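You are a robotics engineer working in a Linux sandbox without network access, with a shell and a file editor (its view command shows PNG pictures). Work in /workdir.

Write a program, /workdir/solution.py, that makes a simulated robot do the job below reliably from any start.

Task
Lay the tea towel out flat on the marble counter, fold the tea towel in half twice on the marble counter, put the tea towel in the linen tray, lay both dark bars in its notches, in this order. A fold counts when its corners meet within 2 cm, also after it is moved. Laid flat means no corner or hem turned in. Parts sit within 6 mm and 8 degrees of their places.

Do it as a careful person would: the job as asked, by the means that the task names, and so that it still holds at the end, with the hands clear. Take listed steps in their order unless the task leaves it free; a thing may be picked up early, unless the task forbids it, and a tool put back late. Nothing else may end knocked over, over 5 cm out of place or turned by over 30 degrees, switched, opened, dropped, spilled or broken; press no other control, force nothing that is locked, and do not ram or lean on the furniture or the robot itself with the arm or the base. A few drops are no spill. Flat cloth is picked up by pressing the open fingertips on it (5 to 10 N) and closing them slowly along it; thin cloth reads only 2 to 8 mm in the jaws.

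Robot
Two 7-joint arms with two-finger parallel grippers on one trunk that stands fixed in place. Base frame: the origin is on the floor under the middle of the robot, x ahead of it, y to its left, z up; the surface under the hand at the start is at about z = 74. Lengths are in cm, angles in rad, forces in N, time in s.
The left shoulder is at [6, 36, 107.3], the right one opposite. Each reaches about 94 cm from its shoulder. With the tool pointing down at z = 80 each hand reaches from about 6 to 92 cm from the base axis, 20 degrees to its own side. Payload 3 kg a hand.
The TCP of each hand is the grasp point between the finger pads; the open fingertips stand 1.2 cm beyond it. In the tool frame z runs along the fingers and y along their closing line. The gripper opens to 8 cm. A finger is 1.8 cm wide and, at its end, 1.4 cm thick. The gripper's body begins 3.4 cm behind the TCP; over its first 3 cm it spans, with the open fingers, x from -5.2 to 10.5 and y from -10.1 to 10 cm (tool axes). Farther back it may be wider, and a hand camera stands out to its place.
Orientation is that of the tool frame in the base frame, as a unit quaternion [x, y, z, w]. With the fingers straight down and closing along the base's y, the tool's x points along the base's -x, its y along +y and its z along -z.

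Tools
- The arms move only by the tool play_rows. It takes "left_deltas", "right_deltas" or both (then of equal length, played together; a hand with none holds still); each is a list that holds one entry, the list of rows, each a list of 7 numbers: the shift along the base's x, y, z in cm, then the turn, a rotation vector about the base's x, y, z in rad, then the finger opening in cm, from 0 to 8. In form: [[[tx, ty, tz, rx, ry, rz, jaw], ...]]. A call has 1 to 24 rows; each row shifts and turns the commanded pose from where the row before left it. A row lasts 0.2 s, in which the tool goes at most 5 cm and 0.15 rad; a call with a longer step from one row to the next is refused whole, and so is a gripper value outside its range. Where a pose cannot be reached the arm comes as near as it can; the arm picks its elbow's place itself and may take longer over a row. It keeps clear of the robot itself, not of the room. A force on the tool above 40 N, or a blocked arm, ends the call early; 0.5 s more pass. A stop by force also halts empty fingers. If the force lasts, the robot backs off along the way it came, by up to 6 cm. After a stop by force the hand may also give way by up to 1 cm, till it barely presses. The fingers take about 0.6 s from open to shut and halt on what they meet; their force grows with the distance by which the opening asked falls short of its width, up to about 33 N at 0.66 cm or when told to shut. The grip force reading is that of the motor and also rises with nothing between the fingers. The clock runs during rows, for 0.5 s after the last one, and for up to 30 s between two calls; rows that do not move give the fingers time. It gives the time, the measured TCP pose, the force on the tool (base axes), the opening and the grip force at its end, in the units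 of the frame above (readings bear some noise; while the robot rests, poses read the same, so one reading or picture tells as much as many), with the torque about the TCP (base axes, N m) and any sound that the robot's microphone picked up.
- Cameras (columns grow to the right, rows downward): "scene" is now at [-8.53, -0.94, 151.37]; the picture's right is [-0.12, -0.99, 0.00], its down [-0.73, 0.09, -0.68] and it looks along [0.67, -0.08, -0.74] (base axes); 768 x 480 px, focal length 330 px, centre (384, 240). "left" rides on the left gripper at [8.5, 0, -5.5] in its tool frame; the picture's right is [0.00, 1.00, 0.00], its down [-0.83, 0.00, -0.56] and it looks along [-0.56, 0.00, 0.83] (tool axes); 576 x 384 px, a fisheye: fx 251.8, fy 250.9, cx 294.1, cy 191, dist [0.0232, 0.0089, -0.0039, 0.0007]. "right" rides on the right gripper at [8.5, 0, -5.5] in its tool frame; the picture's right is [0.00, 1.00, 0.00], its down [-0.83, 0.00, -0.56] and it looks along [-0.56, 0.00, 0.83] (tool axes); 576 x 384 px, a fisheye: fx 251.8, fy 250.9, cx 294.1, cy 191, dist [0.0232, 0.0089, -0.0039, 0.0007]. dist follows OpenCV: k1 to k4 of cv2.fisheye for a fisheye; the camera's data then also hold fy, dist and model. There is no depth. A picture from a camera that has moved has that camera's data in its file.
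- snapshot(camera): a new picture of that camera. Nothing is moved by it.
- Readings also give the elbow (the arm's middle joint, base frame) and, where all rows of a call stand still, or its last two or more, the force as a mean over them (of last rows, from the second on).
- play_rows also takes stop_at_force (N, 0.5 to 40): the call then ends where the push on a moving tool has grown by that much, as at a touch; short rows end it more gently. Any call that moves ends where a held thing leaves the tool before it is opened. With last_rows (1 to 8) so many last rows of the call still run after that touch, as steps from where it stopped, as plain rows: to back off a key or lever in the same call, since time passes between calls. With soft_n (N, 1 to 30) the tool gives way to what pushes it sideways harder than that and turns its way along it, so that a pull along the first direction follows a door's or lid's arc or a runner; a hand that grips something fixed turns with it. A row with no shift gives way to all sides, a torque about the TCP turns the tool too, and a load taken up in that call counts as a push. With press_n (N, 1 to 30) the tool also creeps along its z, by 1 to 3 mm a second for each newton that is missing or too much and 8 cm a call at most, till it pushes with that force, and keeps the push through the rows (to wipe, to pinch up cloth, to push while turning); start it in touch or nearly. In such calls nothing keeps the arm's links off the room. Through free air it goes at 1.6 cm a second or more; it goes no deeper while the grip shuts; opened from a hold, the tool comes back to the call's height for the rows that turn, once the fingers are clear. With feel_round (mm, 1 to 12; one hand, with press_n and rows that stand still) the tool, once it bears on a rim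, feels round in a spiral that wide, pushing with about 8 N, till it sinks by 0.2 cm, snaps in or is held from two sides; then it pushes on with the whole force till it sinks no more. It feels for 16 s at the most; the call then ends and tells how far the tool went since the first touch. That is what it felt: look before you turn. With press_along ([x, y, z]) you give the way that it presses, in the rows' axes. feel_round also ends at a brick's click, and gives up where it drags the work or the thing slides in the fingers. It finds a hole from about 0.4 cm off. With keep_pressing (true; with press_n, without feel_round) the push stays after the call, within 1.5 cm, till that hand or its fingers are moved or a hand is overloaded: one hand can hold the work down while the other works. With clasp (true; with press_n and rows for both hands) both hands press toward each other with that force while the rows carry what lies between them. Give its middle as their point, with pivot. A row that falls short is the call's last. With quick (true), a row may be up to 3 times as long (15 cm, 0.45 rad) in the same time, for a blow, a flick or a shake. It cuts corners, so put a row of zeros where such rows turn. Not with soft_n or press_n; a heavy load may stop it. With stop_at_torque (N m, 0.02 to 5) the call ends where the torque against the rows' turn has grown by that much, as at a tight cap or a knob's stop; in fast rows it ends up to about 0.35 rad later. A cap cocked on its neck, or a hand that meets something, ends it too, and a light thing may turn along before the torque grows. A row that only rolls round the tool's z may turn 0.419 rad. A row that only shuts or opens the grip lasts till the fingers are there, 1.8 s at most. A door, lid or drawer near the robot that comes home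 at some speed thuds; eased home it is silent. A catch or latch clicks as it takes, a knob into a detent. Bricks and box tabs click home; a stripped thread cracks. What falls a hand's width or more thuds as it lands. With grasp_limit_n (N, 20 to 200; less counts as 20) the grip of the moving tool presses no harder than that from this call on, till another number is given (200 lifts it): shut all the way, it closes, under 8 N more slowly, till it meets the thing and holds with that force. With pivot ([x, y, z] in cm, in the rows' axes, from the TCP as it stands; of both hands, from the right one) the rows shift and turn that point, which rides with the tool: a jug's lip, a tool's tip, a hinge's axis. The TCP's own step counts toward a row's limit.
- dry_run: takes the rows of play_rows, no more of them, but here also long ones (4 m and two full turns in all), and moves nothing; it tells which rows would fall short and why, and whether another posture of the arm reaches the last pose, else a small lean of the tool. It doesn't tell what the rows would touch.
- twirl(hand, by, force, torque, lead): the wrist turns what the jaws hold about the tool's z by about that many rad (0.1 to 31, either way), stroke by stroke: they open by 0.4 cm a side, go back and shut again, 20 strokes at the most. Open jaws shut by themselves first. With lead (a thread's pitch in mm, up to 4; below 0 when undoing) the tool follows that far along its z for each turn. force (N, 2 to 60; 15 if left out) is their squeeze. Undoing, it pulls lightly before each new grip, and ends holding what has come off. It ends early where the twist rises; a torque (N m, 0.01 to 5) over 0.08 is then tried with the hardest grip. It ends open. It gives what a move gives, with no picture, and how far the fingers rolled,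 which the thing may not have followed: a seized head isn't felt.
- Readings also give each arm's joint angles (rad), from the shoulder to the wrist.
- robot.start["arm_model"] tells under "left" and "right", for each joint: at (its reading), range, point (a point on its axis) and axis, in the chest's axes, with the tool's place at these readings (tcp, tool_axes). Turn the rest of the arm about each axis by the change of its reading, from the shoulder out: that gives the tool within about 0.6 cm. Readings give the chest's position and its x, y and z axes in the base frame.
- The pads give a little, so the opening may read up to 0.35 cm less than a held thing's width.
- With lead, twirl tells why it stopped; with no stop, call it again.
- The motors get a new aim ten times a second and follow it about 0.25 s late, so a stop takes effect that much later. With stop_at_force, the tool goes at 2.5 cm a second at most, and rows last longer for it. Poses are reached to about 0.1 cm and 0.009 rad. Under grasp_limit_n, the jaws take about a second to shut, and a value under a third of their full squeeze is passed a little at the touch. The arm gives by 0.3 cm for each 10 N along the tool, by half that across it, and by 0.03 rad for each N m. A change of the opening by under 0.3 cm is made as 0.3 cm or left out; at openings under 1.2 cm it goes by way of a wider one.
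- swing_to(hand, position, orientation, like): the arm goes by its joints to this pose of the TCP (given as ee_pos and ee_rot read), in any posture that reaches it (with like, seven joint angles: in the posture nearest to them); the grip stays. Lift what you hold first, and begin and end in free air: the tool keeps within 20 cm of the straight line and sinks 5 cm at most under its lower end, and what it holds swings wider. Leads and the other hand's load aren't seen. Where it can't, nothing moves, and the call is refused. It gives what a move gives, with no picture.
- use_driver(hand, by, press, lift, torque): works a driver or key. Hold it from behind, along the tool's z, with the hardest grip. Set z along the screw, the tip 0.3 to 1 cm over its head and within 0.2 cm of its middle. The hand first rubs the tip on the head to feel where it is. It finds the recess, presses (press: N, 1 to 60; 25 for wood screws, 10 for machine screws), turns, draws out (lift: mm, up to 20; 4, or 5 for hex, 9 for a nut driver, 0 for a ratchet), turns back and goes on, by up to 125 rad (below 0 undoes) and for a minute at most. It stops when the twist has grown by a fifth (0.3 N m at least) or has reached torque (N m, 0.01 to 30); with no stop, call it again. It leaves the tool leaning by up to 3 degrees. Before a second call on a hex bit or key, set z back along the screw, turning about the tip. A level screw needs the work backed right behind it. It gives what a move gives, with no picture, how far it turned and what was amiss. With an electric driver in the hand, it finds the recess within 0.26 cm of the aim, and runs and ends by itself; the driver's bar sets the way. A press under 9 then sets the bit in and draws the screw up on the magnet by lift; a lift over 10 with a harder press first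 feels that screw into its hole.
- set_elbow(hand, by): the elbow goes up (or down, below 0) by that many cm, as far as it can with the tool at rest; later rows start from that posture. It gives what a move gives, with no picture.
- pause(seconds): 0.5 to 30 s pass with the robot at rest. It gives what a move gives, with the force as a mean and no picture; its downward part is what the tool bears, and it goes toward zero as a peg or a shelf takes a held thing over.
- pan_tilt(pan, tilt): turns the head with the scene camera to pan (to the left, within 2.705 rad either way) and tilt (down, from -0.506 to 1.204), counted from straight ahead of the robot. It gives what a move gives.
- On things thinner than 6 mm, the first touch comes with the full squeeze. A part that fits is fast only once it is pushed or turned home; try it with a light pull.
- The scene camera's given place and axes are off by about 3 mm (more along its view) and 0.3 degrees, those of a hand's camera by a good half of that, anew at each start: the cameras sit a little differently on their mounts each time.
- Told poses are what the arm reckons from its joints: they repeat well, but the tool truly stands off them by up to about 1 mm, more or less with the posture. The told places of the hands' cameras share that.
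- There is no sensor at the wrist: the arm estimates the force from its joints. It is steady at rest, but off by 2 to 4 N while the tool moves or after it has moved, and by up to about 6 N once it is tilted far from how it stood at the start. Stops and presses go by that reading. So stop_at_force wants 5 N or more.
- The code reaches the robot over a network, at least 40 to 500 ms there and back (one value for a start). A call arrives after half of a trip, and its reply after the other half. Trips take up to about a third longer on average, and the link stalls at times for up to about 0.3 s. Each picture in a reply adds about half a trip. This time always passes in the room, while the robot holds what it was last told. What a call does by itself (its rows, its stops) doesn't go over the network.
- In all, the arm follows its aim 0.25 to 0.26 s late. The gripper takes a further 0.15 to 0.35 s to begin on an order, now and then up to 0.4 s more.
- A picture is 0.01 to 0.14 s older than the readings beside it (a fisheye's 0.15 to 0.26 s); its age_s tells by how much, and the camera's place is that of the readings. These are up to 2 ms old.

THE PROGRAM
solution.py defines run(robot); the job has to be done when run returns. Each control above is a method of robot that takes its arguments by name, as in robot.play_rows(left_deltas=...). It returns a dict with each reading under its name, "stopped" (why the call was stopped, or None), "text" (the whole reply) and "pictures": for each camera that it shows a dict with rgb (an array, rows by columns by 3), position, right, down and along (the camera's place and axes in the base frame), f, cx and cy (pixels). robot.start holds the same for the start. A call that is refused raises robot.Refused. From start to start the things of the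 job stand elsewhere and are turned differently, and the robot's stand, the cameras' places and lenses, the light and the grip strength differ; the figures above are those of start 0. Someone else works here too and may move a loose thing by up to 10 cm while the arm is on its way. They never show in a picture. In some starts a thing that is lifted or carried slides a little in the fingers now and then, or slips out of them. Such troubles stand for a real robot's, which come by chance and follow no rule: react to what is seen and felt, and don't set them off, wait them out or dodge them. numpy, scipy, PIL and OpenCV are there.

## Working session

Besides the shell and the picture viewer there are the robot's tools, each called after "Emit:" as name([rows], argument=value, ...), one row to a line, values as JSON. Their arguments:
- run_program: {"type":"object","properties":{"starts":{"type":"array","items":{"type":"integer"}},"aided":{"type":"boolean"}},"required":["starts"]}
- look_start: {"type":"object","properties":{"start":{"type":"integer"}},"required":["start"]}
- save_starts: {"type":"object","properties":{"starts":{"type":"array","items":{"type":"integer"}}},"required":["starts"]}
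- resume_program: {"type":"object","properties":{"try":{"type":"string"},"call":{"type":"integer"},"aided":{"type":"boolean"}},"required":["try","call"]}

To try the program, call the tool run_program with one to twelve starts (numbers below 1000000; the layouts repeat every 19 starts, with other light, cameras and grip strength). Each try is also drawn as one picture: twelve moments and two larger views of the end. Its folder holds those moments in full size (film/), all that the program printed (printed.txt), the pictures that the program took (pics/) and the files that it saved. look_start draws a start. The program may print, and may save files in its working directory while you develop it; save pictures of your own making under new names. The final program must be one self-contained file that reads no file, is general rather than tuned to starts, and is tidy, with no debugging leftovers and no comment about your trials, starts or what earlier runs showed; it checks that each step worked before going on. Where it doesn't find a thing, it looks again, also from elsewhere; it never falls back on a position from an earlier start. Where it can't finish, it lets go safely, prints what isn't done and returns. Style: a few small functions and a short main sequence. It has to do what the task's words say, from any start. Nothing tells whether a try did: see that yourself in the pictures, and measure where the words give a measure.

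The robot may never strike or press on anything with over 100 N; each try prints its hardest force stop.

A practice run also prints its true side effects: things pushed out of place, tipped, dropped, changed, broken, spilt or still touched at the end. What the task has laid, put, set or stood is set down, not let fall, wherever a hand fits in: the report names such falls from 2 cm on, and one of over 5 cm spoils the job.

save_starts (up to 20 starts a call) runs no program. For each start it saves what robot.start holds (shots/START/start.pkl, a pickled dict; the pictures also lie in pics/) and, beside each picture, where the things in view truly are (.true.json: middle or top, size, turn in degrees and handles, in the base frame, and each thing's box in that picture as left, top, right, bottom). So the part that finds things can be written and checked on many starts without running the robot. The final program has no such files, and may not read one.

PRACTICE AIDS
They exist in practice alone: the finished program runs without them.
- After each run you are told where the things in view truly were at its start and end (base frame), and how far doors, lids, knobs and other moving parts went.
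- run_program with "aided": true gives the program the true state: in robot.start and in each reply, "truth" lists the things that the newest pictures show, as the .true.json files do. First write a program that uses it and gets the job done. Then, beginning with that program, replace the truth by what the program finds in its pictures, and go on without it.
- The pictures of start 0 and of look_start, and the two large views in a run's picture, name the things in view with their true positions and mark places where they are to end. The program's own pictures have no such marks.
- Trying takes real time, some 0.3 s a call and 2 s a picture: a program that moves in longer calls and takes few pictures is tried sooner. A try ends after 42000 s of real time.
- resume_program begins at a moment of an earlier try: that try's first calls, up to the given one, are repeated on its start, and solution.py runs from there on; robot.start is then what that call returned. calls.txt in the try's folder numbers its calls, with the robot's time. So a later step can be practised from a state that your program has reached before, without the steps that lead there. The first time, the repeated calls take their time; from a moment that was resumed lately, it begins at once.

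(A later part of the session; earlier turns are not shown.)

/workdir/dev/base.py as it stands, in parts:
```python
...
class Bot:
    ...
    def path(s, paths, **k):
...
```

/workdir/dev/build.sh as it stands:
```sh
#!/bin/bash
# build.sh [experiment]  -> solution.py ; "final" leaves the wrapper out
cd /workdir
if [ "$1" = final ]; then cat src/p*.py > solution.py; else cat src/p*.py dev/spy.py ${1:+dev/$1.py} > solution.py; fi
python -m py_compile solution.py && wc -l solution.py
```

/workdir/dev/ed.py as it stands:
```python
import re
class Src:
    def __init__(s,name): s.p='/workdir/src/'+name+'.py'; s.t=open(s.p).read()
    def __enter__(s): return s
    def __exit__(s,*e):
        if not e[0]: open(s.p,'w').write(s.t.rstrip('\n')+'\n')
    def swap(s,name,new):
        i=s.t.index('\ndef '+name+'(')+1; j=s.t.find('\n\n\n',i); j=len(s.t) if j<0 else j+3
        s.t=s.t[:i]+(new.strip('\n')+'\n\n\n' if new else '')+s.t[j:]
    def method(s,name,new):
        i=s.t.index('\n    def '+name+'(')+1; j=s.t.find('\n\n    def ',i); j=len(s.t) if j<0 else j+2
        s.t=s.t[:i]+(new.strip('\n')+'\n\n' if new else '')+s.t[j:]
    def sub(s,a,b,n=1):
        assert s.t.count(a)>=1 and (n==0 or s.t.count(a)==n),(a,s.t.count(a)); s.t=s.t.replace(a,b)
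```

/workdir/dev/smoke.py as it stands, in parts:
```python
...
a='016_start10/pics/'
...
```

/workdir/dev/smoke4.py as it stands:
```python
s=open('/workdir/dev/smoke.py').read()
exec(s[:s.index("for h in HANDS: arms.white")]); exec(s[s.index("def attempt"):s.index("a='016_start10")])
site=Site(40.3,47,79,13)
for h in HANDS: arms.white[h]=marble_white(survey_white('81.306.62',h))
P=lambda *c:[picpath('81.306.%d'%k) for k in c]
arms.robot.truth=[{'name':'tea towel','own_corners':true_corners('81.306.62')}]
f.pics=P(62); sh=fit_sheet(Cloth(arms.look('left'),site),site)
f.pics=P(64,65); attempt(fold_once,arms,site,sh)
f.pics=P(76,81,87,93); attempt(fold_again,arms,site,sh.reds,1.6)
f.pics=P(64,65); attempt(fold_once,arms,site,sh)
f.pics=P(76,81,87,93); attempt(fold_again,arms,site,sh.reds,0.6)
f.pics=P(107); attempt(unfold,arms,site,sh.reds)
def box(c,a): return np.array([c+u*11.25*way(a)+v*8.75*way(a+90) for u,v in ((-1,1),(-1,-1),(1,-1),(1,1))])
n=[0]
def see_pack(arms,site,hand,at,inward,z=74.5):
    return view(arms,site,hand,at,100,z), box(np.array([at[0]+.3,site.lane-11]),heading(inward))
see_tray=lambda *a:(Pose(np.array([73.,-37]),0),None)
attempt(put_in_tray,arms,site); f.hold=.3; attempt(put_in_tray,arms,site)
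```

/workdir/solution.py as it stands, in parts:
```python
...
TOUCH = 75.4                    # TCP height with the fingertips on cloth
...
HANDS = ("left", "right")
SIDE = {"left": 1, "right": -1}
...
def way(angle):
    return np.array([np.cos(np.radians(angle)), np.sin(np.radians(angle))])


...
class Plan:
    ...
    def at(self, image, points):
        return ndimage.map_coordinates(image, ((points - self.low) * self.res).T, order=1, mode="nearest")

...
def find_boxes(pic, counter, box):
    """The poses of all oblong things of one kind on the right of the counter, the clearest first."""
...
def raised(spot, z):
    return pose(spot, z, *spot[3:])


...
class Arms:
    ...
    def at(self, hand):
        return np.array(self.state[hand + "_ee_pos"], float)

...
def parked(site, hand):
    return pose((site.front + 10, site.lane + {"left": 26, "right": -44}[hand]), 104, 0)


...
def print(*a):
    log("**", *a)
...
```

View /workdir/v/a.png

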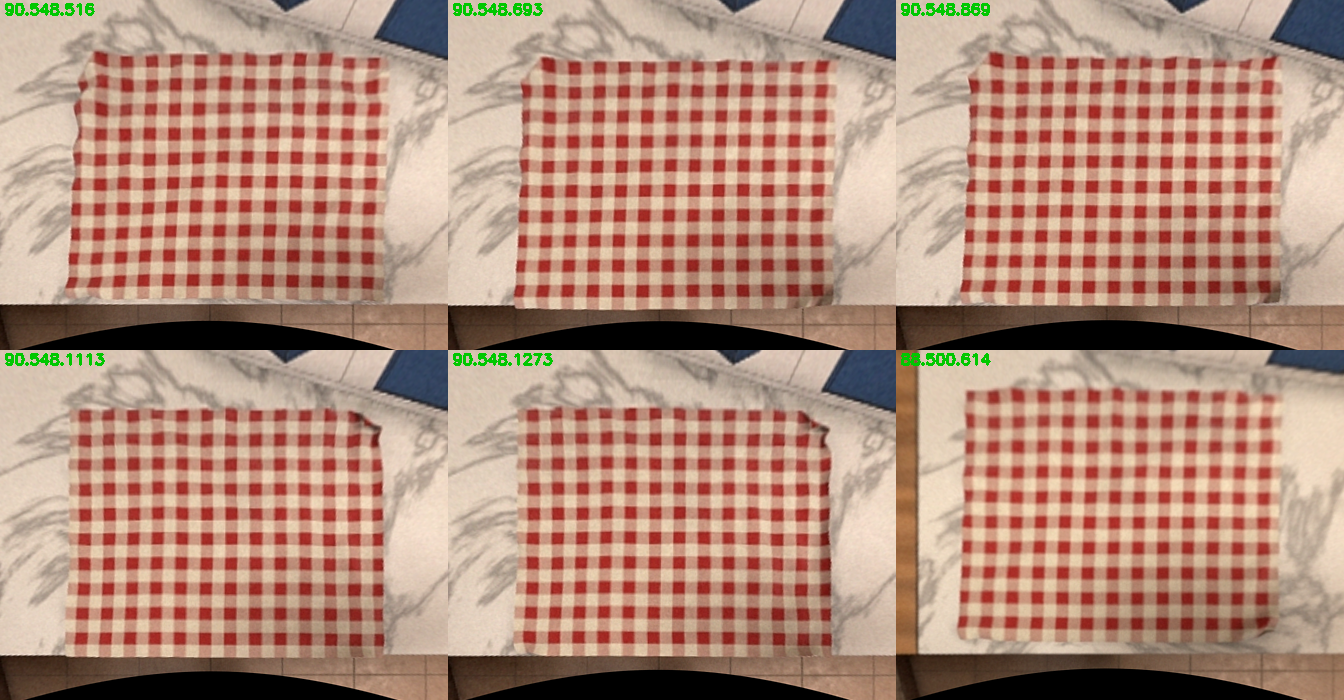

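```bash
cd /workdir && dev/build.sh && timeout 400 python3 dev/smoke4.py 2>&1 | tail -5; dev/build.sh final && python3 - <<'E'
import ast,re
s=open('solution.py').read(); t=ast.parse(s)
names=[n.name for n in ast.walk(t) if isinstance(n,(ast.FunctionDef,ast.ClassDef))]
for n in t.body:
    if isinstance(n,ast.Assign): names+=[x.id for x in ast.walk(n.targets[0]) if isinstance(x,ast.Name)]
    if isinstance(n,(ast.Import,ast.ImportFrom)): names+=[a.asname or a.name for a in n.names]
print('unused',[n for n in names if len(re.findall(r'\b'+n+r'\b',s))<2])
import builtins
defined=set(names)|set(dir(builtins))
for f in ast.walk(t):
    if isinstance(f,ast.FunctionDef):
        used={x.id for x in ast.walk(f) if isinstance(x,ast.Name) and isinstance(x.ctx,ast.Load)}
        st={x.id for x in ast.walk(f) if isinstance(x,ast.Name) and isinstance(x.ctx,ast.Store)}|{a.arg for x in ast.walk(f) if isinstance(x,ast.arguments) for a in x.args+x.kwonlyargs+[y for y in (x.vararg,x.kwarg) if y]}
        if st-used-{'_','self'}: print(f.name,'unused local',st-used-{'_','self'})
        if f in t.body and used-st-defined: print(f.name,'undefined',used-st-defined)
print(max(map(len,s.split('\n'))), s.count('\n\n\n\n'))
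E
sed -n '/the bars$/,$p' solution.py
```

```text
1534 solution.py
fold_once ok None
fold_again ok False
unfold ok None
put_in_tray ok None
put_in_tray Trouble the grip misses the corners
1434 solution.py
unused []
like_tray unused local {'light'}
spread undefined {'trouble'}
stow_towel undefined {'trouble'}
move_bar undefined {'trouble'}
lay_bars undefined {'trouble'}
run undefined {'trouble'}
131 0
# ---------------------------------------------------------------- the bars

def over_bar(bar, z):
    return pose(bar.at, z, bar.angle)


def slid(bar, by):
    return Pose(bar.at + by * way(bar.angle), bar.angle)


def take_bar(arms, bar, bottom):
    """Grip a bar and lift it, after another look from close by if it lies on the counter."""
    arms.jaw["right"] = 3.1
    if bottom == TOP:
        arms.move(right=[pose(bar.at + 4 * way(bar.angle - 90), 88, bar.angle - 90)])
        bar = fit_box(arms.look("right"), bar_box(bottom), bar)
        if not bar:
            raise Trouble("the bar is no longer where it was")
    spot = over_bar(bar, bottom + GRIP_HEIGHT)
    arms.move(right=[raised(spot, 86), raised(spot, max(79.5, spot[2] + 3))])
    if arms.feel(10, right=[spot]) and arms.at("right")[2] > spot[2] + 0.6:
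        raise Trouble("something is in the fingers' way")
    arms.grip(0, "right")
    if abs(arms.opening("right") - BAR[1]) > 0.4:
        raise Trouble("the grip missed the bar")
    arms.move(step=2.5, right=[raised(spot, spot[2] + 6)])


def seat_bar(arms, line):
    """Lower the held bar into a pair of notches, feeling for them where it comes down on the rim."""
    seated, clear = NOTCH_FLOOR + GRIP_HEIGHT, RIM + GRIP_HEIGHT + 1.2
    wiggle = [[*way(line.angle + 90) * 0.15 * x, 0, 0, 0, 0.02 * turn, 0]
              for x, turn in ((1, 0), (-2, 0), (1, 0), (0, 1), (0, -1), (0, -1), (0, 1))]
    for miss in (0, 0.35, -0.35, 0.7, -0.7, 0):
        spot = over_bar(line._replace(at=line.at + miss * way(line.angle - 90)), clear)
        height = max(clear, arms.at("right")[2])
        arms.move(step=3, right=[arms.here("right", height), raised(spot, height), spot])
        if not arms.feel(6, right=[raised(spot, seated - 0.8)]):
            break
        if arms.at("right")[2] > seated + 0.35:
            arms.press(7, right=wiggle)
        if arms.at("right")[2] < seated + 0.8:
            return
    raise Trouble("the bar does not find the notches")


def move_bar(arms, bar, bottom, line):
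    """Bring a bar into a pair of notches, or else set it down on what lies under it."""
    try:
        take_bar(arms, bar, bottom)
        seat_bar(arms, line)
    except Trouble as trouble:
        print("Laying a bar again:", trouble)
        if arms.holds("right"):
            arms.feel(10, right=[arms.here("right", TOUCH)])
    arms.release(3.1, "right")


def underside(arms, bar):
    """Touch the top of a bar that lies on the tray, and give the height of its underside."""
    arms.grip(0, "right")
    arms.move(right=[over_bar(bar, 88), over_bar(bar, 83)])
    touched = arms.feel(8, right=[over_bar(bar, TOUCH + 2)])
    bottom = arms.at("right")[2] - TOUCH + TOP - BAR[1]
    arms.rise("right")
    if not touched:
        raise Trouble("no bar is felt where one shows")
    return bottom


def mend_bar(arms, site, rough, bottom, line):
    """Bring a bar that lies awry on the tray into a pair of notches.

    It is looked at end on, in case it leans, and gripped where no wall is under the fingers.
    """
    arms.jaw["right"] = 8
    arms.move(right=[over_bar(slid(rough, -5), 104)])
    for bar in find_raised_bars(arms.look("right"), site, bottom):
        if abs((bar.at - rough.at) @ way(rough.angle + 90)) < 4:
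            room = {by: abs(abs((slid(bar, by).at - line.at) @ way(line.angle)) - WALL) for by in (0, -2.5, 2.5)}
            by = 0 if room[0] > 2.5 else max(room, key=room.get)
            return move_bar(arms, slid(bar, by), bottom, slid(line, by))
    raise Trouble("a bar does not show where it is felt")


def fetch_bar(arms, site, pic, tray, line):
    """Bring a bar that lies in no notch toward the given ones: one that fell on the tray, or the nearest loose one."""
    filled = [notches for notches in notch_lines(tray) if bar_lies_in(pic, notches)]
    loose = [bar for bar in find_boxes(pic, site, bar_box(TOP)) if not over_tray(bar, tray)]
    for bar in find_raised_bars(pic, site, NOTCH_FLOOR) if len(filled + loose) < 2 else []:
        if over_tray(bar, tray) and all(np.linalg.norm(bar.at - notches.at) > 3 for notches in filled):
            return mend_bar(arms, site, bar, underside(arms, bar), line)
    if not loose:
        raise Trouble("a bar does not show")
    bar, *others = sorted(loose, key=lambda bar: bar.at[0])
    if outside(bar.at, tray, TRAY) < 3.9 or any(outside(bar.at, other, BAR) < 3 for other in others):
        return arms.stroke(5, 8, right=[pose(bar.at + (0, y), TOUCH + BAR[1], bar.angle - 90) for y in (0, 19)])
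    return move_bar(arms, bar, TOP, line)


def sits_well(arms, site, line):
    """Feel whether a bar is down in its notches and look whether it is on their middle; lay it again if it is not."""
    bottom = underside(arms, line)
    if abs(bottom - NOTCH_FLOOR) > 0.4:
        mend_bar(arms, site, line, bottom, line)
        return False
    arms.jaw["right"] = 8
    arms.move(right=[pose(line.at + 3 * way(line.angle - 90), 90, line.angle - 90)])
    shift = bar_shift(arms.look("right"), line)
    if abs(shift) > 0.45:
        move_bar(arms, slid(line, shift), NOTCH_FLOOR, line)
    return abs(shift) <= 0.45


def lay_bars(arms, site):
    """Lay a bar in each pair of notches, looking after each one."""
    for done in range(ROUNDS):
        tray, pic = see_tray(arms, site, done)
        empty = [line for line in notch_lines(tray) if not bar_lies_in(pic, line)]
        try:
            if empty:
                fetch_bar(arms, site, pic, tray, empty[0])
            elif all(sits_well(arms, site, line) for line in notch_lines(tray)):
                return
        except Trouble as trouble:
            print("Looking at the bars again:", trouble)
    raise Trouble("the bars are not both in their notches")


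def run(robot):
    arms = Arms(robot)
    try:
        site = survey(arms)
        stow_towel(arms, site)
        lay_bars(arms, site)
        print("The towel lies folded in the tray, under both bars.")
    except Trouble as trouble:
        print("Not done:", trouble)
        with suppress(Trouble):
            arms.release(4, *HANDS)
```

```bash
cd /workdir && sed -i 's/over_bar(bar, TOUCH + 2)\]/over_bar(bar, TOUCH + 2.5)]/' src/p6_bars.py && awk 'length>122 {print FILENAME": "FNR": "$0}' src/p*.py
```

```text
src/p1_see.py: 241:         slopes, stiffness = np.gradient(tone, 1 / cloth.res), np.tile(np.where(orders > order, 1e6, 1 + orders ** 2 / 4), 2)
src/p1_see.py: 251:     fit = min((refine(start, these, 2, 0.5) for these in ([reds] if reds else product((0, 1), repeat=2))), key=lambda f: f[0])
src/p1_see.py: 269:     return fit_checks(cloth, guess, *np.mgrid[-23.2:23.3:0.4, -18.2:18.3:0.4], None, site.front + 0.6, site.back + 2 * room)
src/p2_things.py: 121:     return (bar for likeness in (like_bar_on_towel, like_bar) for bar in find_boxes(pic, counter, bar_box(bottom, likeness)))
src/p3_move.py: 147:         self.move(**{hand: [raised(spot, max(self.at(hand)[2] - 4, 80.5)), raised(spot, 80.5)] for hand, spot in spots.items()})
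src/p3_move.py: 158:             self.touch_down(**{hand: over(hand, Edge(at + (width / 2 - beyond) * inward, along, inward, max(dip, least)), TOUCH)
src/p4_towel.py: 98:     """Press on the cloth at one point and slide it to another; near the shoulder, bend the wrist so that it does not judder."""
src/p4_towel.py: 100:     arms.stroke(PUSH, width, **{hand: [pose(at, TOUCH, 0, 0, pitch[hand]) for at in points] for hand, points in ways.items()})
src/p4_towel.py: 123:     """Slide a corner inward if it lies too near the shoulder, or so near the counter's edge that a finger would miss the top."""
src/p4_towel.py: 177:     arms.move(**{other: [pose((max(at[0], NEAREST), at[1]), 100, 0) if other == hand else parked(site, other)] for other in HANDS})
src/p4_towel.py: 191:     arms.move(left=[pose((x, arms.at("left")[1]), 104, arms.here("left")[3]), *spots[:2]], right=[parked(site, "right")] * 3)
src/p4_towel.py: 214:     y, span = min(site.lane + 29, site.left - 5) - 25, np.clip(np.linalg.norm(arms.at("left") - arms.at("right")), 27.5, 46)
src/p5_fold.py: 18:     arms.pinch(4.8, **{hand: hem_middle(fit_end(Cloth(arms.look(hand), site), sheet, side), side) for hand, side in SIDE.items()})
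src/p5_fold.py: 168:     at = lambda ahead, aside, z, lean=0: pose(tray.at + ahead * way(toward) + aside * way(toward + 90), z, toward + 90, lean)
src/p5_fold.py: 171:     arms.move(step=2, right=[at(15, 0, 102), at(15, 0, 99), at(11.5, -1.5, 93), at(3.5, -3.5, 86), at(-3.5, -2.5, 82, 15)])
```

```bash
cd /workdir && dev/build.sh final >/dev/null && cp solution.py /tmp/before.py && python3 - <<'E'
import sys; sys.path.insert(0,'dev')
from ed import Src
with Src('p1_see') as s:
    s.sub("        slopes, stiffness = np.gradient(tone, 1 / cloth.res), np.tile(np.where(orders > order, 1e6, 1 + orders ** 2 / 4), 2)",
          "        slopes = np.gradient(tone, 1 / cloth.res)\n        stiffness = np.tile(np.where(orders > order, 1e6, 1 + orders ** 2 / 4), 2)")
    s.sub("product((0, 1), repeat=2))), key=lambda f: f[0])","product((0, 1), repeat=2))),\n              key=lambda f: f[0])")
    s.sub("-18.2:18.3:0.4], None, site.front + 0.6, site.back + 2 * room)","-18.2:18.3:0.4], None,\n                      site.front + 0.6, site.back + 2 * room)")
with Src('p2_things') as s:
    s.sub("like_bar) for bar in find_boxes(pic, counter","like_bar)\n            for bar in find_boxes(pic, counter")
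with Src('p3_move') as s:
    s.sub("raised(spot, 80.5)] for hand, spot in spots.items()})","raised(spot, 80.5)]\n                     for hand, spot in spots.items()})")
    s.sub("* inward, along, inward, max(dip, least)), TOUCH)","* inward, along, inward,\n                                                     max(dip, least)), TOUCH)")
with Src('p4_towel') as s:
    s.sub('''slide it to another; near the shoulder, bend the wrist so that it does not judder."""''','''slide it to another.

    Near the shoulder the wrist is bent, so that it does not judder.
    """''')
    s.sub("for at in points] for hand, points in ways.items()})","for at in points]\n                                for hand, points in ways.items()})")
    s.sub('''"""Slide a corner inward if it lies too near the shoulder, or so near the counter's edge that a finger would miss the top."""''','''"""Slide a corner inward if it lies too near the shoulder or the counter's edge to be pinched."""''')
    s.sub("else parked(site, other)] for other in HANDS})","else parked(site, other)]\n                 for other in HANDS})")
    s.sub('''*spots[:2]], right=[parked(site, "right")] * 3)''','''*spots[:2]],\n              right=[parked(site, "right")] * 3)''')
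    s.sub('''    y, span = min(site.lane + 29, site.left - 5) - 25, np.clip(''','''    y = min(site.lane + 29, site.left - 5) - 25\n    span = np.clip(''')
with Src('p5_fold') as s:
    s.sub("sheet, side), side) for hand, side in SIDE.items()})","sheet, side), side)\n                       for hand, side in SIDE.items()})")
    s.sub("way(toward + 90), z, toward + 90, lean)","way(toward + 90),\n                                              z, toward + 90, lean)")
    s.sub("at(11.5, -1.5, 93), at(3.5, -3.5, 86),","at(11.5, -1.5, 93),\n                             at(3.5, -3.5, 86),")
E
dev/build.sh final && python3 - <<'E'
import ast,difflib
a,b=[ast.unparse(ast.parse(open(f).read())).split('\n') for f in ('/tmp/before.py','solution.py')]
print('\n'.join(l for l in difflib.unified_diff(a,b,n=0,lineterm='') if l[0] in '+-'))
print(max(map(len,open('solution.py').read().split('\n'))))
E
cp solution.py old/solution_095.py; cp -r src old/src_095
```

```text
1450 solution.py
--- 
+++ 
-        slopes, stiffness = (np.gradient(tone, 1 / cloth.res), np.tile(np.where(orders > order, 1000000.0, 1 + orders ** 2 / 4), 2))
+        slopes = np.gradient(tone, 1 / cloth.res)
+        stiffness = np.tile(np.where(orders > order, 1000000.0, 1 + orders ** 2 / 4), 2)
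-    """Press on the cloth at one point and slide it to another; near the shoulder, bend the wrist so that it does not judder."""
+    """Press on the cloth at one point and slide it to another.
+
+    Near the shoulder the wrist is bent, so that it does not judder.
+    """
-    """Slide a corner inward if it lies too near the shoulder, or so near the counter's edge that a finger would miss the top."""
+    """Slide a corner inward if it lies too near the shoulder or the counter's edge to be pinched."""
-    y, span = (min(site.lane + 29, site.left - 5) - 25, np.clip(np.linalg.norm(arms.at('left') - arms.at('right')), 27.5, 46))
+    y = min(site.lane + 29, site.left - 5) - 25
+    span = np.clip(np.linalg.norm(arms.at('left') - arms.at('right')), 27.5, 46)
122
```

Emit:
run_program(starts=[571,572,573,574,575,576,577,578,579,580,581,582])

```text
start 571: the program ran to its end; ended at 357 s after 180 calls; force stops 0; side effects: none; picture: runs/095_start571/film.png
truly, at the start (base frame, cm): tea towel middle [62.6, 39.8, 76.1], its own corners [[47.0, 38.2, 74.1], [60.8, 33.1, 74.1], [70.7, 47.9, 74.1], [62.8, 39.2, 79.0]], 21% lying open; marble counter top [64.9, 1.0, 74.0], turned 90.0 degrees; linen tray top [63.5, -37.0, 74.8], turned -90.0 degrees; dark bar middle [41.1, -30.4, 74.8], turned -88.0 degrees; dark bar middle [45.8, -35.5, 74.8], turned -91.0 degrees; linen tray middle [63.5, -37.0, 76.3], turned -90.0 degrees; mailer leaflet middle [78.6, 12.8, 88.7], turned -93.0 degrees; hopper lid middle [70.5, -58.3, 74.7], turned -90.0 degrees; copper hopper middle [60.5, -62.8, 76.3], turned -90.0 degrees; grounds drawer middle [46.4, -62.8, 76.3], turned -90.0 degrees
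truly, at the end (base frame, cm): tea towel middle [63.2, -37.8, 75.1], its own corners [[52.5, -28.6, 75.7], [53.0, -28.7, 75.5], [52.7, -28.8, 74.9], [53.3, -28.6, 76.0]], 26% lying open; marble counter top [64.9, 1.0, 74.0], turned 90.0 degrees; linen tray top [63.5, -37.0, 74.8], turned -90.0 degrees; dark bar middle [69.5, -37.0, 78.0], turned -90.0 degrees; dark bar middle [57.5, -37.2, 78.0], turned -90.0 degrees; linen tray middle [63.5, -37.0, 76.3], turned -90.0 degrees; hopper lid middle [70.5, -58.3, 74.7], turned -90.0 degrees; copper hopper middle [60.5, -62.8, 76.3], turned -90.0 degrees; wing nut middle [45.0, 57.5, 75.2], turned -120.0 degrees; grounds drawer middle [46.4, -62.8, 76.3], turned -90.0 degrees; thick washer middle [56.5, 58.5, 74.4], turned -90.0 degrees; wing nut middle [49.5, 64.5, 75.2], turned -70.0 degrees; ring burr middle [69.5, -68.3, 75.1], turned -20.0 degrees; pusher block middle [64.0, 57.5, 75.8], turned -90.0 degrees; thick washer middle [57.5, 65.0, 74.4], turned -90.0 degrees; follower disc middle [68.0, 65.0, 75.8], turned -90.0 degrees
truly, parts that move: blue mailer left inner wall turns from 90 (shut) to 0 (open) degrees: -0 at the start, -0 to -0 on the way, -0 at the end; blue mailer left outer wall turns from 90 (shut) to 0 (open) degrees: -0 at the start, -0 to -0 on the way, -0 at the end; blue mailer left front ear turns from 90 (shut) to 0 (open) degrees: -0 at the start, -0 to -0 on the way, -0 at the end; blue mailer front wall turns from 90 (shut) to 0 (open) degrees: 0 at the start, 0 to 0 on the way, 0 at the end
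The towel lies folded in the tray, under both bars.

start 572: the program ran to its end; ended at 382 s after 162 calls; force stops 0; side effects: none; picture: runs/095_start572/film.png
truly, at the start (base frame, cm): tea towel middle [63.0, 27.7, 75.9], its own corners [[47.1, 24.6, 74.1], [60.1, 20.2, 74.1], [71.7, 35.6, 74.1], [67.3, 35.7, 74.7]], 21% lying open; marble counter top [70.0, -4.0, 74.0], turned 90.0 degrees; linen tray top [68.5, -42.0, 74.8], turned -90.0 degrees; dark bar middle [45.6, -32.1, 74.8], turned -95.0 degrees; dark bar middle [50.4, -37.3, 74.8], turned -91.0 degrees; linen tray middle [68.5, -42.0, 76.3], turned -90.0 degrees; mailer leaflet middle [86.4, -1.4, 88.7], turned -93.0 degrees
truly, at the end (base frame, cm): tea towel middle [68.4, -43.7, 75.2], its own corners [[57.4, -34.7, 74.9], [57.7, -35.4, 75.1], [57.5, -35.2, 74.9], [58.6, -34.2, 76.0]], 26% lying open; marble counter top [70.0, -4.0, 74.0], turned 90.0 degrees; linen tray top [68.5, -42.0, 74.8], turned -90.0 degrees; dark bar middle [74.5, -42.1, 78.0], turned -90.0 degrees; dark bar middle [62.5, -42.1, 78.0], turned -90.0 degrees; linen tray middle [68.5, -42.0, 76.3], turned -90.0 degrees; hopper lid middle [75.5, -63.3, 74.7], turned -90.0 degrees; copper hopper middle [65.5, -67.8, 76.3], turned -90.0 degrees; wing nut middle [50.0, 52.5, 75.2], turned -120.0 degrees; grounds drawer middle [51.4, -67.8, 76.3], turned -90.0 degrees; thick washer middle [61.5, 53.5, 74.4], turned -90.0 degrees; ring burr middle [74.5, -73.3, 75.1], turned -20.0 degrees; wing nut middle [54.5, 59.5, 75.2], turned -70.0 degrees; pusher block middle [69.0, 52.5, 75.8], turned -90.0 degrees; thick washer middle [62.5, 60.0, 74.4], turned -90.0 degrees; follower disc middle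 [73.0, 60.0, 75.8], turned -90.0 degrees
truly, parts that move: blue mailer left front ear turns from 90 (shut) to 0 (open) degrees: -0 at the start, -0 to -0 on the way, -0 at the end; blue mailer front wall turns from 90 (shut) to 0 (open) degrees: 0 at the start, 0 to 0 on the way, 0 at the end; blue mailer right front ear turns from 90 (shut) to 0 (open) degrees: -0 at the start, -0 to -0 on the way, -0 at the end; blue mailer right outer wall turns from 90 (shut) to 0 (open) degrees: -0 at the start, -0 to -0 on the way, -0 at the end; blue mailer right inner wall turns from 90 (shut) to 0 (open) degrees: -0 at the start, -0 to -0 on the way, -0 at the end
The towel lies folded in the tray, under both bars.

start 573: the program ran to its end; ended at 813 s after 336 calls; force stops 1, the hardest at 40 N; side effects: none; picture: runs/095_start573/film.png
truly, at the start (base frame, cm): tea towel middle [62.3, 28.4, 76.2], its own corners [[47.6, 22.1, 74.1], [62.6, 21.6, 74.1], [68.8, 38.5, 74.1], [63.6, 25.6, 79.7]], 22% lying open; marble counter top [70.0, -9.0, 74.0], turned 90.0 degrees; linen tray top [68.5, -47.0, 74.8], turned -90.0 degrees; dark bar middle [43.6, -43.6, 74.8], turned -92.0 degrees; dark bar middle [49.4, -45.6, 74.8], turned -79.0 degrees
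truly, at the end (base frame, cm): tea towel middle [69.1, -48.0, 75.2], its own corners [[58.2, -39.4, 75.2], [58.1, -39.5, 76.0], [58.1, -39.7, 76.1], [58.4, -39.1, 75.1]], 26% lying open; marble counter top [70.0, -9.0, 74.0], turned 90.0 degrees; linen tray top [68.5, -47.0, 74.8], turned -90.0 degrees; dark bar middle [74.6, -46.9, 78.0], turned -90.0 degrees; dark bar middle [62.6, -46.9, 78.0], turned -90.0 degrees; linen tray middle [68.5, -47.0, 76.3], turned -90.0 degrees; hopper lid middle [75.5, -68.3, 74.7], turned -90.0 degrees; copper hopper middle [65.5, -72.8, 76.3], turned -90.0 degrees; wing nut middle [50.0, 47.5, 75.2], turned -120.0 degrees; grounds drawer middle [51.4, -72.8, 76.3], turned -90.0 degrees; thick washer middle [61.5, 48.5, 74.4], turned -90.0 degrees; wing nut middle [54.5, 54.5, 75.2], turned -70.0 degrees; ring burr middle [74.5, -78.3, 75.1], turned -20.0 degrees; pusher block middle [69.0, 47.5, 75.8], turned -90.0 degrees; thick washer middle [62.5, 55.0, 74.4], turned -90.0 degrees; follower disc middle [73.0, 55.0, 75.8], turned -90.0 degrees
Opening the towel again: its corners do not meet
Starting over with the towel: stopped in row 3 (left hand): the held thing left the tool
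Laying a bar again: something is in the fingers' way
The towel lies folded in the tray, under both bars.

start 574: the program ran to its end; ended at 421 s after 194 calls; force stops 0; side effects: none; picture: runs/095_start574/film.png
truly, at the start (base frame, cm): tea towel middle [65.4, 37.1, 75.9], its own corners [[49.2, 35.3, 74.1], [64.2, 30.4, 74.1], [74.0, 45.8, 74.1], [70.2, 41.0, 75.1]], 23% lying open; marble counter top [70.0, -4.0, 74.0], turned 90.0 degrees; linen tray top [68.5, -42.0, 74.8], turned -90.0 degrees; dark bar middle [46.2, -42.7, 74.8], turned -90.0 degrees; dark bar middle [51.3, -41.4, 74.8], turned -88.0 degrees; linen tray middle [68.5, -42.0, 76.3], turned -90.0 degrees; mailer leaflet middle [87.5, -2.2, 88.7], turned -99.0 degrees; wing nut middle [50.0, 52.5, 75.2], turned -120.0 degrees
truly, at the end (base frame, cm): tea towel middle [68.8, -43.2, 75.1], its own corners [[58.3, -34.2, 76.1], [57.8, -34.5, 74.9], [58.0, -34.6, 75.1], [58.4, -34.2, 75.9]], 26% lying open; marble counter top [70.0, -4.0, 74.0], turned 90.0 degrees; linen tray top [68.9, -42.0, 74.8], turned -90.0 degrees; dark bar middle [75.0, -41.8, 78.0], turned -90.0 degrees; dark bar middle [63.0, -42.3, 78.0], turned -90.0 degrees; linen tray middle [68.9, -42.0, 76.3], turned -90.0 degrees; hopper lid middle [75.5, -63.3, 74.7], turned -90.0 degrees; copper hopper middle [65.5, -67.8, 76.3], turned -90.0 degrees; wing nut middle [50.0, 52.5, 75.2], turned -120.0 degrees; grounds drawer middle [51.4, -67.8, 76.3], turned -90.0 degrees; thick washer middle [61.5, 53.5, 74.4], turned -90.0 degrees; ring burr middle [74.5, -73.3, 75.1], turned -20.0 degrees; wing nut middle [54.5, 59.5, 75.2], turned -70.0 degrees; pusher block middle [69.0,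 52.5, 75.8], turned -90.0 degrees; thick washer middle [62.5, 60.0, 74.4], turned -90.0 degrees; follower disc middle [73.0, 60.0, 75.8], turned -90.0 degrees
truly, parts that move: blue mailer left front ear turns from 90 (shut) to 0 (open) degrees: -0 at the start, -0 to -0 on the way, -0 at the end; blue mailer front wall turns from 90 (shut) to 0 (open) degrees: 0 at the start, 0 to 0 on the way, 0 at the end; blue mailer right front ear turns from 90 (shut) to 0 (open) degrees: -0 at the start, -0 to -0 on the way, -0 at the end
The towel lies folded in the tray, under both bars.

start 575: the program ran to its end; ended at 477 s after 223 calls; force stops 0; side effects: none; picture: runs/095_start575/film.png
truly, at the start (base frame, cm): tea towel middle [70.6, 23.6, 76.0], its own corners [[55.2, 24.0, 74.1], [67.8, 17.2, 74.1], [82.7, 29.5, 74.1], [75.1, 29.5, 75.4]], 21% lying open; marble counter top [75.0, -9.0, 74.0], turned 90.0 degrees; linen tray top [73.5, -47.0, 74.8], turned -90.0 degrees; dark bar middle [50.3, -46.6, 74.8], turned -90.0 degrees; dark bar middle [55.4, -50.1, 74.8], turned 94.0 degrees; linen tray middle [73.5, -47.0, 76.3], turned -90.0 degrees; grounds drawer middle [56.4, -72.8, 76.3], turned -90.0 degrees; copper hopper middle [70.5, -72.8, 76.3], turned -90.0 degrees
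truly, at the end (base frame, cm): tea towel middle [73.4, -48.4, 75.2], its own corners [[61.8, -39.9, 75.1], [63.4, -39.1, 75.2], [63.5, -39.1, 74.9], [62.6, -39.4, 75.6]], 26% lying open; marble counter top [75.0, -9.0, 74.0], turned 90.0 degrees; linen tray top [73.5, -47.0, 74.8], turned -90.0 degrees; dark bar middle [79.5, -47.1, 78.0], turned -90.0 degrees; dark bar middle [67.6, -47.2, 78.0], turned 90.0 degrees; linen tray middle [73.5, -47.0, 76.3], turned -90.0 degrees; hopper lid middle [80.5, -68.3, 74.7], turned -90.0 degrees; copper hopper middle [70.5, -72.8, 76.3], turned -90.0 degrees; wing nut middle [55.0, 47.5, 75.2], turned -120.0 degrees; grounds drawer middle [56.4, -72.8, 76.3], turned -90.0 degrees; thick washer middle [66.5, 48.5, 74.4], turned -90.0 degrees; ring burr middle [79.5, -78.3, 75.1], turned -20.0 degrees; wing nut middle [59.5, 54.5, 75.2], turned -70.0 degrees; pusher block middle [74.0, 47.5, 75.8], turned -90.0 degrees; thick washer middle [67.5, 55.0, 74.4], turned -90.0 degrees; follower disc middle [78.0, 55.0, 75.8], turned -90.0 degrees
truly, parts that move: blue mailer left front ear turns from 90 (shut) to 0 (open) degrees: -0 at the start, -0 to -0 on the way, -0 at the end; blue mailer left outer wall turns from 90 (shut) to 0 (open) degrees: -0 at the start, -0 to -0 on the way, -0 at the end; blue mailer front wall turns from 90 (shut) to 0 (open) degrees: -0 at the start, -0 to -0 on the way, -0 at the end; blue mailer right front ear turns from 90 (shut) to 0 (open) degrees: -0 at the start, -0 to -0 on the way, -0 at the end; blue mailer right outer wall turns from 90 (shut) to 0 (open) degrees: -0 at the start, -0 to -0 on the way, -0 at the end; blue mailer right inner wall turns from 90 (shut) to 0 (open) degrees: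 -0 at the start, -0 to -0 on the way, -0 at the end
Opening the towel again: its corners do not meet
The towel lies folded in the tray, under both bars.

start 576: the program ran to its end; ended at 349 s after 170 calls; force stops 1, the hardest at 40 N; side effects: none; picture: runs/095_start576/film.png
truly, at the start (base frame, cm): tea towel middle [59.9, 17.5, 75.9], its own corners [[44.7, 15.0, 74.1], [59.5, 10.9, 74.2], [68.0, 27.4, 74.1], [58.7, 15.3, 80.3]], 20% lying open; marble counter top [70.0, -14.0, 74.0], turned 90.0 degrees; linen tray top [68.5, -52.0, 74.8], turned -90.0 degrees; dark bar middle [44.4, -49.2, 74.8], turned -87.0 degrees; dark bar middle [49.7, -51.8, 74.8], turned -95.0 degrees; mailer leaflet middle [86.4, -7.9, 88.7], turned -98.0 degrees; linen tray middle [68.5, -52.0, 76.3], turned -90.0 degrees
truly, at the end (base frame, cm): tea towel middle [68.4, -52.5, 75.1], its own corners [[57.6, -43.4, 75.2], [58.0, -43.6, 75.1], [58.0, -43.3, 74.9], [58.2, -43.6, 76.1]], 26% lying open; marble counter top [70.0, -14.0, 74.0], turned 90.0 degrees; linen tray top [68.5, -52.0, 74.8], turned -90.0 degrees; dark bar middle [74.5, -52.2, 78.0], turned -90.0 degrees; dark bar middle [62.5, -52.2, 78.0], turned -90.0 degrees; linen tray middle [68.5, -52.0, 76.3], turned -90.0 degrees; hopper lid middle [75.5, -73.3, 74.7], turned -90.0 degrees; copper hopper middle [65.5, -77.8, 76.3], turned -90.0 degrees; wing nut middle [50.0, 42.5, 75.2], turned -120.0 degrees; grounds drawer middle [51.4, -77.8, 76.3], turned -90.0 degrees; thick washer middle [61.5, 43.5, 74.4], turned -90.0 degrees; wing nut middle [54.5, 49.5, 75.2], turned -70.0 degrees; pusher block middle [69.0, 42.5, 75.8], turned -90.0 degrees; ring burr middle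 [74.5, -83.3, 75.1], turned -20.0 degrees; thick washer middle [62.5, 50.0, 74.4], turned -90.0 degrees; follower disc middle [73.0, 50.0, 75.8], turned -90.0 degrees
Looking at the bars again: the right hand has lost what it held
The towel lies folded in the tray, under both bars.

start 577: the program ran to its end; ended at 337 s after 172 calls; force stops 0; side effects: none; picture: runs/095_start577/film.png
truly, at the start (base frame, cm): tea towel middle [57.1, 19.9, 76.0], its own corners [[41.4, 24.2, 74.1], [53.5, 14.0, 74.1], [69.8, 21.6, 74.1], [62.9, 31.0, 74.1]], 24% lying open; marble counter top [60.0, -14.0, 74.0], turned 90.0 degrees; linen tray top [58.5, -52.0, 74.8], turned -90.0 degrees; dark bar middle [34.4, -50.7, 74.8], turned -100.0 degrees; dark bar middle [40.2, -51.5, 74.8], turned -90.0 degrees; linen tray middle [58.5, -52.0, 76.3], turned -90.0 degrees; mailer leaflet middle [78.5, -10.1, 88.7], turned -98.0 degrees
truly, at the end (base frame, cm): tea towel middle [57.3, -53.0, 75.2], its own corners [[46.9, -43.7, 75.5], [47.9, -43.2, 75.0], [47.9, -43.5, 74.9], [48.2, -43.3, 75.9]], 26% lying open; marble counter top [60.0, -14.0, 74.0], turned 90.0 degrees; linen tray top [58.4, -52.0, 74.8], turned -90.0 degrees; dark bar middle [64.3, -52.0, 78.0], turned -90.0 degrees; dark bar middle [52.3, -51.7, 78.0], turned -90.0 degrees; linen tray middle [58.4, -52.0, 76.3], turned -90.0 degrees; hopper lid middle [65.5, -73.3, 74.7], turned -90.0 degrees; copper hopper middle [55.5, -77.8, 76.3], turned -90.0 degrees; wing nut middle [40.0, 42.5, 75.2], turned -120.0 degrees; grounds drawer middle [41.4, -77.8, 76.3], turned -90.0 degrees; thick washer middle [51.5, 43.5, 74.4], turned -90.0 degrees; wing nut middle [44.5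, 49.5, 75.2], turned -70.0 degrees; pusher block middle [59.0, 42.5, 75.8], turned -90.0 degrees; ring burr middle [64.5, -83.3, 75.1], turned -20.0 degrees; thick washer middle [52.5, 50.0, 74.4], turned -90.0 degrees; follower disc middle [63.0, 50.0, 75.8], turned -90.0 degrees
truly, parts that move: blue mailer left front ear turns from 90 (shut) to 0 (open) degrees: -0 at the start, -0 to -0 on the way, -0 at the end; blue mailer front wall turns from 90 (shut) to 0 (open) degrees: 0 at the start, 0 to 0 on the way, 0 at the end
The towel lies folded in the tray, under both bars.

start 578: the program ran to its end; ended at 378 s after 183 calls; force stops 0; side effects: none; picture: runs/095_start578/film.png
truly, at the start (base frame, cm): tea towel middle [64.1, 29.7, 76.4], its own corners [[49.0, 34.8, 74.1], [59.4, 24.3, 74.2], [76.2, 32.4, 74.1], [62.6, 24.4, 78.0]], 20% lying open; marble counter top [70.0, -4.0, 74.0], turned 90.0 degrees; linen tray top [68.5, -42.0, 74.8], turned -90.0 degrees; dark bar middle [44.0, -40.4, 74.8], turned -94.0 degrees; dark bar middle [50.0, -38.5, 74.8], turned -91.0 degrees; linen tray middle [68.5, -42.0, 76.3], turned -90.0 degrees; mailer leaflet middle [83.2, 5.2, 88.7], turned -91.0 degrees; wing nut middle [50.0, 52.5, 75.2], turned -120.0 degrees
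truly, at the end (base frame, cm): tea towel middle [67.9, -43.8, 75.2], its own corners [[58.5, -33.7, 76.2], [58.7, -33.6, 74.9], [58.5, -33.7, 75.0], [58.4, -33.8, 75.8]], 25% lying open; marble counter top [70.0, -4.0, 74.0], turned 90.0 degrees; linen tray top [68.3, -42.0, 74.8], turned -90.0 degrees; dark bar middle [74.2, -42.1, 78.0], turned -90.0 degrees; dark bar middle [62.2, -42.1, 78.0], turned -90.0 degrees; linen tray middle [68.3, -42.0, 76.3], turned -90.0 degrees; hopper lid middle [75.5, -63.3, 74.7], turned -90.0 degrees; copper hopper middle [65.5, -67.8, 76.3], turned -90.0 degrees; wing nut middle [50.0, 52.5, 75.2], turned -120.0 degrees; grounds drawer middle [51.4, -67.8, 76.3], turned -90.0 degrees; thick washer middle [61.5, 53.5, 74.4], turned -90.0 degrees; wing nut middle [54.5, 59.5, 75.2], turned -70.0 degrees; ring burr middle [74.5, -73.3, 75.1], turned -20.0 degrees; pusher block middle [69.0, 52.5, 75.8], turned -90.0 degrees; thick washer middle [62.5, 60.0, 74.4], turned -90.0 degrees; follower disc middle [73.0, 60.0, 75.8], turned -90.0 degrees
truly, parts that move: blue mailer left inner wall turns from 90 (shut) to 0 (open) degrees: -0 at the start, -0 to -0 on the way, -0 at the end; blue mailer left outer wall turns from 90 (shut) to 0 (open) degrees: -0 at the start, -0 to -0 on the way, -0 at the end; blue mailer left front ear turns from 90 (shut) to 0 (open) degrees: -0 at the start, -0 to -0 on the way, -0 at the end; blue mailer front wall turns from 90 (shut) to 0 (open) degrees: 0 at the start, 0 to 0 on the way, 0 at the end
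The towel lies folded in the tray, under both bars.

start 579: the program ran to its end; ended at 1323 s after 545 calls; force stops 0; side effects: none; picture: runs/095_start579/film.png
truly, at the start (base frame, cm): tea towel middle [51.8, 35.2, 76.2], its own corners [[35.4, 32.4, 74.1], [49.0, 28.6, 74.1], [62.5, 42.7, 74.1], [57.3, 38.6, 77.5]], 21% lying open; marble counter top [64.9, 1.0, 74.0], turned 90.0 degrees; linen tray top [63.5, -37.0, 74.8], turned -90.0 degrees; dark bar middle [39.1, -29.6, 74.8], turned -92.0 degrees; dark bar middle [45.3, -44.2, 74.8], turned -96.0 degrees; linen tray middle [63.5, -37.0, 76.3], turned -90.0 degrees; mailer leaflet middle [77.1, 3.1, 88.7], turned -77.0 degrees; pusher block middle [64.0, 57.5, 75.8], turned -90.0 degrees; thick washer middle [56.5, 58.5, 74.4], turned -90.0 degrees; wing nut middle [45.0, 57.5, 75.2], turned -120.0 degrees; follower disc middle [68.0, 65.0, 75.8], turned -90.0 degrees; thick washer middle [57.5, 65.0, 74.4], turned -90.0 degrees
truly, at the end (base frame, cm): tea towel middle [63.0, -38.0, 75.2], its own corners [[52.2, -28.7, 76.0], [53.1, -28.6, 74.9], [53.1, -28.9, 75.1], [52.5, -28.7, 75.2]], 26% lying open; marble counter top [64.9, 1.0, 74.0], turned 90.0 degrees; linen tray top [63.4, -37.0, 74.8], turned -90.0 degrees; dark bar middle [69.3, -37.1, 78.0], turned -90.0 degrees; dark bar middle [57.3, -37.1, 78.0], turned -90.0 degrees; linen tray middle [63.4, -37.0, 76.3], turned -90.0 degrees; hopper lid middle [70.5, -58.3, 74.7], turned -90.0 degrees; copper hopper middle [60.5, -62.8, 76.3], turned -90.0 degrees; wing nut middle [45.0, 57.5, 75.2], turned -120.0 degrees; grounds drawer middle [46.4, -62.8, 76.3], turned -90.0 degrees; thick washer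 middle [56.5, 58.5, 74.4], turned -90.0 degrees; ring burr middle [69.5, -68.3, 75.1], turned -20.0 degrees; wing nut middle [49.5, 64.5, 75.2], turned -70.0 degrees; pusher block middle [64.0, 57.5, 75.8], turned -90.0 degrees; thick washer middle [57.5, 65.0, 74.4], turned -90.0 degrees; follower disc middle [68.0, 65.0, 75.8], turned -90.0 degrees
truly, parts that move: blue mailer front wall turns from 90 (shut) to 0 (open) degrees: 0 at the start, 0 to 0 on the way, 0 at the end; blue mailer right front ear turns from 90 (shut) to 0 (open) degrees: -0 at the start, -0 to -0 on the way, -0 at the end; blue mailer right outer wall turns from 90 (shut) to 0 (open) degrees: -0 at the start, -0 to -0 on the way, -0 at the end; blue mailer right inner wall turns from 90 (shut) to 0 (open) degrees: -0 at the start, -0 to -0 on the way, -0 at the end
Opening the towel again: its corners do not meet
Opening the towel again: its corners do not meet
Opening the towel again: its corners do not meet
Opening the towel again: its corners do not meet
Opening the towel again: its corners do not meet
Looking at the bars again: a bar does not show
Looking at the bars again: a bar does not show
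The towel lies folded in the tray, under both bars.

start 580: the program ran to its end; ended at 688 s after 261 calls; force stops 0; side effects: none; picture: runs/095_start580/film.png
truly, at the start (base frame, cm): tea towel middle [63.5, 40.9, 75.9], its own corners [[47.8, 39.8, 74.1], [59.5, 34.5, 74.1], [73.6, 47.8, 74.1], [64.0, 48.0, 74.3]], 23% lying open; marble counter top [74.9, 1.0, 74.0], turned 90.0 degrees; linen tray top [73.5, -37.0, 74.8], turned -90.0 degrees; dark bar middle [47.9, -31.1, 74.8], turned -93.0 degrees; dark bar middle [55.3, -25.4, 74.8], turned 82.0 degrees; linen tray middle [73.5, -37.0, 76.3], turned -90.0 degrees; mailer leaflet middle [92.6, 14.0, 88.7], turned -85.0 degrees; wing nut middle [55.0, 57.5, 75.2], turned -120.0 degrees; pusher block middle [74.0, 57.5, 75.8], turned -90.0 degrees; thick washer middle [66.5, 58.5, 74.4], turned -90.0 degrees
truly, at the end (base frame, cm): tea towel middle [73.8, -37.3, 75.1], its own corners [[63.2, -28.5, 75.8], [63.3, -28.4, 74.9], [63.5, -28.4, 75.1], [63.0, -28.3, 75.2]], 26% lying open; marble counter top [74.9, 1.0, 74.0], turned 90.0 degrees; linen tray top [73.5, -37.0, 74.8], turned -90.0 degrees; dark bar middle [79.6, -37.0, 78.0], turned -90.0 degrees; dark bar middle [67.6, -36.9, 78.0], turned 90.0 degrees; linen tray middle [73.5, -37.0, 76.3], turned -90.0 degrees; hopper lid middle [80.5, -58.3, 74.7], turned -90.0 degrees; copper hopper middle [70.5, -62.8, 76.3], turned -90.0 degrees; wing nut middle [55.0, 57.5, 75.2], turned -120.0 degrees; grounds drawer middle [56.4, -62.8, 76.3], turned -90.0 degrees; thick washer middle [66.5, 58.5, 74.4], turned -90.0 degrees; wing nut middle [59.5, 64.5, 75.2], turned -70.0 degrees; ring burr middle [79.5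, -68.3, 75.1], turned -20.0 degrees; pusher block middle [74.0, 57.5, 75.8], turned -90.0 degrees; thick washer middle [67.5, 65.0, 74.4], turned -90.0 degrees; follower disc middle [78.0, 65.0, 75.8], turned -90.0 degrees
truly, parts that move: blue mailer front wall turns from 90 (shut) to 0 (open) degrees: 0 at the start, 0 to 0 on the way, 0 at the end; blue mailer right front ear turns from 90 (shut) to 0 (open) degrees: -0 at the start, -0 to -0 on the way, -0 at the end; blue mailer right outer wall turns from 90 (shut) to 0 (open) degrees: -0 at the start, -0 to -0 on the way, -0 at the end; blue mailer right inner wall turns from 90 (shut) to 0 (open) degrees: -0 at the start, -0 to -0 on the way, -0 at the end
The towel lies folded in the tray, under both bars.

start 581: the program ran to its end; ended at 387 s after 171 calls; force stops 0; side effects: none; picture: runs/095_start581/film.png
truly, at the start (base frame, cm): tea towel middle [64.5, 23.9, 76.0], its own corners [[48.5, 22.6, 74.1], [63.2, 17.3, 74.1], [74.0, 31.6, 74.1], [65.2, 24.5, 80.3]], 22% lying open; marble counter top [70.0, -14.0, 74.0], turned 90.0 degrees; linen tray top [68.5, -52.0, 74.8], turned -90.0 degrees; dark bar middle [44.5, -38.0, 74.8], turned 82.0 degrees; dark bar middle [49.6, -50.7, 74.8], turned -90.0 degrees; pusher block middle [69.0, 42.5, 75.8], turned -90.0 degrees; linen tray middle [68.5, -52.0, 76.3], turned -90.0 degrees; thick washer middle [61.5, 43.5, 74.4], turned -90.0 degrees; wing nut middle [50.0, 42.5, 75.2], turned -120.0 degrees
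truly, at the end (base frame, cm): tea towel middle [69.7, -53.0, 75.5], its own corners [[57.5, -46.0, 75.4], [58.4, -45.0, 75.1], [58.3, -44.6, 74.9], [59.2, -45.1, 75.9]], 25% lying open; marble counter top [70.0, -14.0, 74.0], turned 90.0 degrees; linen tray top [68.4, -52.0, 74.8], turned -90.0 degrees; dark bar middle [74.4, -52.2, 78.0], turned 90.0 degrees; dark bar middle [62.3, -51.9, 78.0], turned -90.0 degrees; linen tray middle [68.4, -52.0, 76.3], turned -90.0 degrees; hopper lid middle [75.5, -73.3, 74.7], turned -90.0 degrees; copper hopper middle [65.5, -77.8, 76.3], turned -90.0 degrees; wing nut middle [50.0, 42.5, 75.2], turned -120.0 degrees; grounds drawer middle [51.4, -77.8, 76.3], turned -90.0 degrees; thick washer middle [61.5, 43.5, 74.4], turned -90.0 degrees; wing nut middle [54.5, 49.5, 75.2], turned -70.0 degrees; pusher block middle [69.0, 42.5, 75.8], turned -90.0 degrees; ring burr middle [74.5, -83.3, 75.1], turned -20.0 degrees; thick washer middle [62.5, 50.0, 74.4], turned -90.0 degrees; mailer leaflet middle [93.7, -24.3, 88.7], turned -90.0 degrees
truly, parts that move: blue mailer left front ear turns from 90 (shut) to 0 (open) degrees: -0 at the start, -0 to -0 on the way, -0 at the end; blue mailer front wall turns from 90 (shut) to 0 (open) degrees: 0 at the start, 0 to 0 on the way, 0 at the end; blue mailer right front ear turns from 90 (shut) to 0 (open) degrees: -0 at the start, -0 to -0 on the way, -0 at the end; blue mailer right outer wall turns from 90 (shut) to 0 (open) degrees: -0 at the start, -0 to -0 on the way, -0 at the end; blue mailer right inner wall turns from 90 (shut) to 0 (open) degrees: -0 at the start, -0 to -0 on the way, -0 at the end
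The towel lies folded in the tray, under both bars.

start 582: the program ran to its end; ended at 1451 s after 576 calls; force stops 0; side effects: none; picture: runs/095_start582/film.png
truly, at the start (base frame, cm): tea towel middle [59.9, 36.0, 76.1], its own corners [[44.1, 34.7, 74.1], [58.9, 29.5, 74.1], [69.5, 43.6, 74.1], [64.8, 41.6, 75.9]], 23% lying open; marble counter top [69.9, 1.0, 74.0], turned 90.0 degrees; linen tray top [68.5, -37.0, 74.8], turned -90.0 degrees; dark bar middle [44.8, -37.4, 74.8], turned -93.0 degrees; dark bar middle [51.1, -37.2, 74.8], turned -95.0 degrees; linen tray middle [68.5, -37.0, 76.3], turned -90.0 degrees; mailer leaflet middle [89.1, 0.5, 88.7], turned -80.0 degrees
truly, at the end (base frame, cm): tea towel middle [68.0, -39.2, 75.2], its own corners [[58.8, -28.7, 75.9], [59.9, -31.3, 74.9], [58.4, -29.5, 74.9], [59.5, -29.8, 75.7]], 25% lying open; marble counter top [69.9, 1.0, 74.0], turned 90.0 degrees; linen tray top [68.5, -37.0, 74.8], turned -90.0 degrees; dark bar middle [74.6, -37.0, 78.0], turned -90.0 degrees; dark bar middle [62.5, -36.9, 78.0], turned -90.0 degrees; linen tray middle [68.5, -37.0, 76.3], turned -90.0 degrees; hopper lid middle [75.5, -58.3, 74.7], turned -90.0 degrees; copper hopper middle [65.5, -62.8, 76.3], turned -90.0 degrees; wing nut middle [50.0, 57.5, 75.2], turned -120.0 degrees; grounds drawer middle [51.4, -62.8, 76.3], turned -90.0 degrees; thick washer middle [61.5, 58.5, 74.4], turned -90.0 degrees; ring burr middle [74.5, -68.3, 75.1], turned -20.0 degrees; wing nut middle [54.5, 64.5, 75.2], turned -70.0 degrees; pusher block middle [69.0, 57.5, 75.8], turned -90.0 degrees; thick washer middle [62.5, 65.0, 74.4], turned -90.0 degrees; follower disc middle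 [73.0, 65.0, 75.8], turned -90.0 degrees
truly, parts that move: blue mailer front wall turns from 90 (shut) to 0 (open) degrees: 0 at the start, 0 to 0 on the way, 0 at the end; blue mailer right front ear turns from 90 (shut) to 0 (open) degrees: -0 at the start, -0 to -0 on the way, -0 at the end
Starting over with the towel: stopped in row 3 (left hand): the held thing left the tool
Opening the towel again: its corners do not meet
Opening the towel again: its corners do not meet
Laying a bar again: something is in the fingers' way
The towel lies folded in the tray, under both bars.
```

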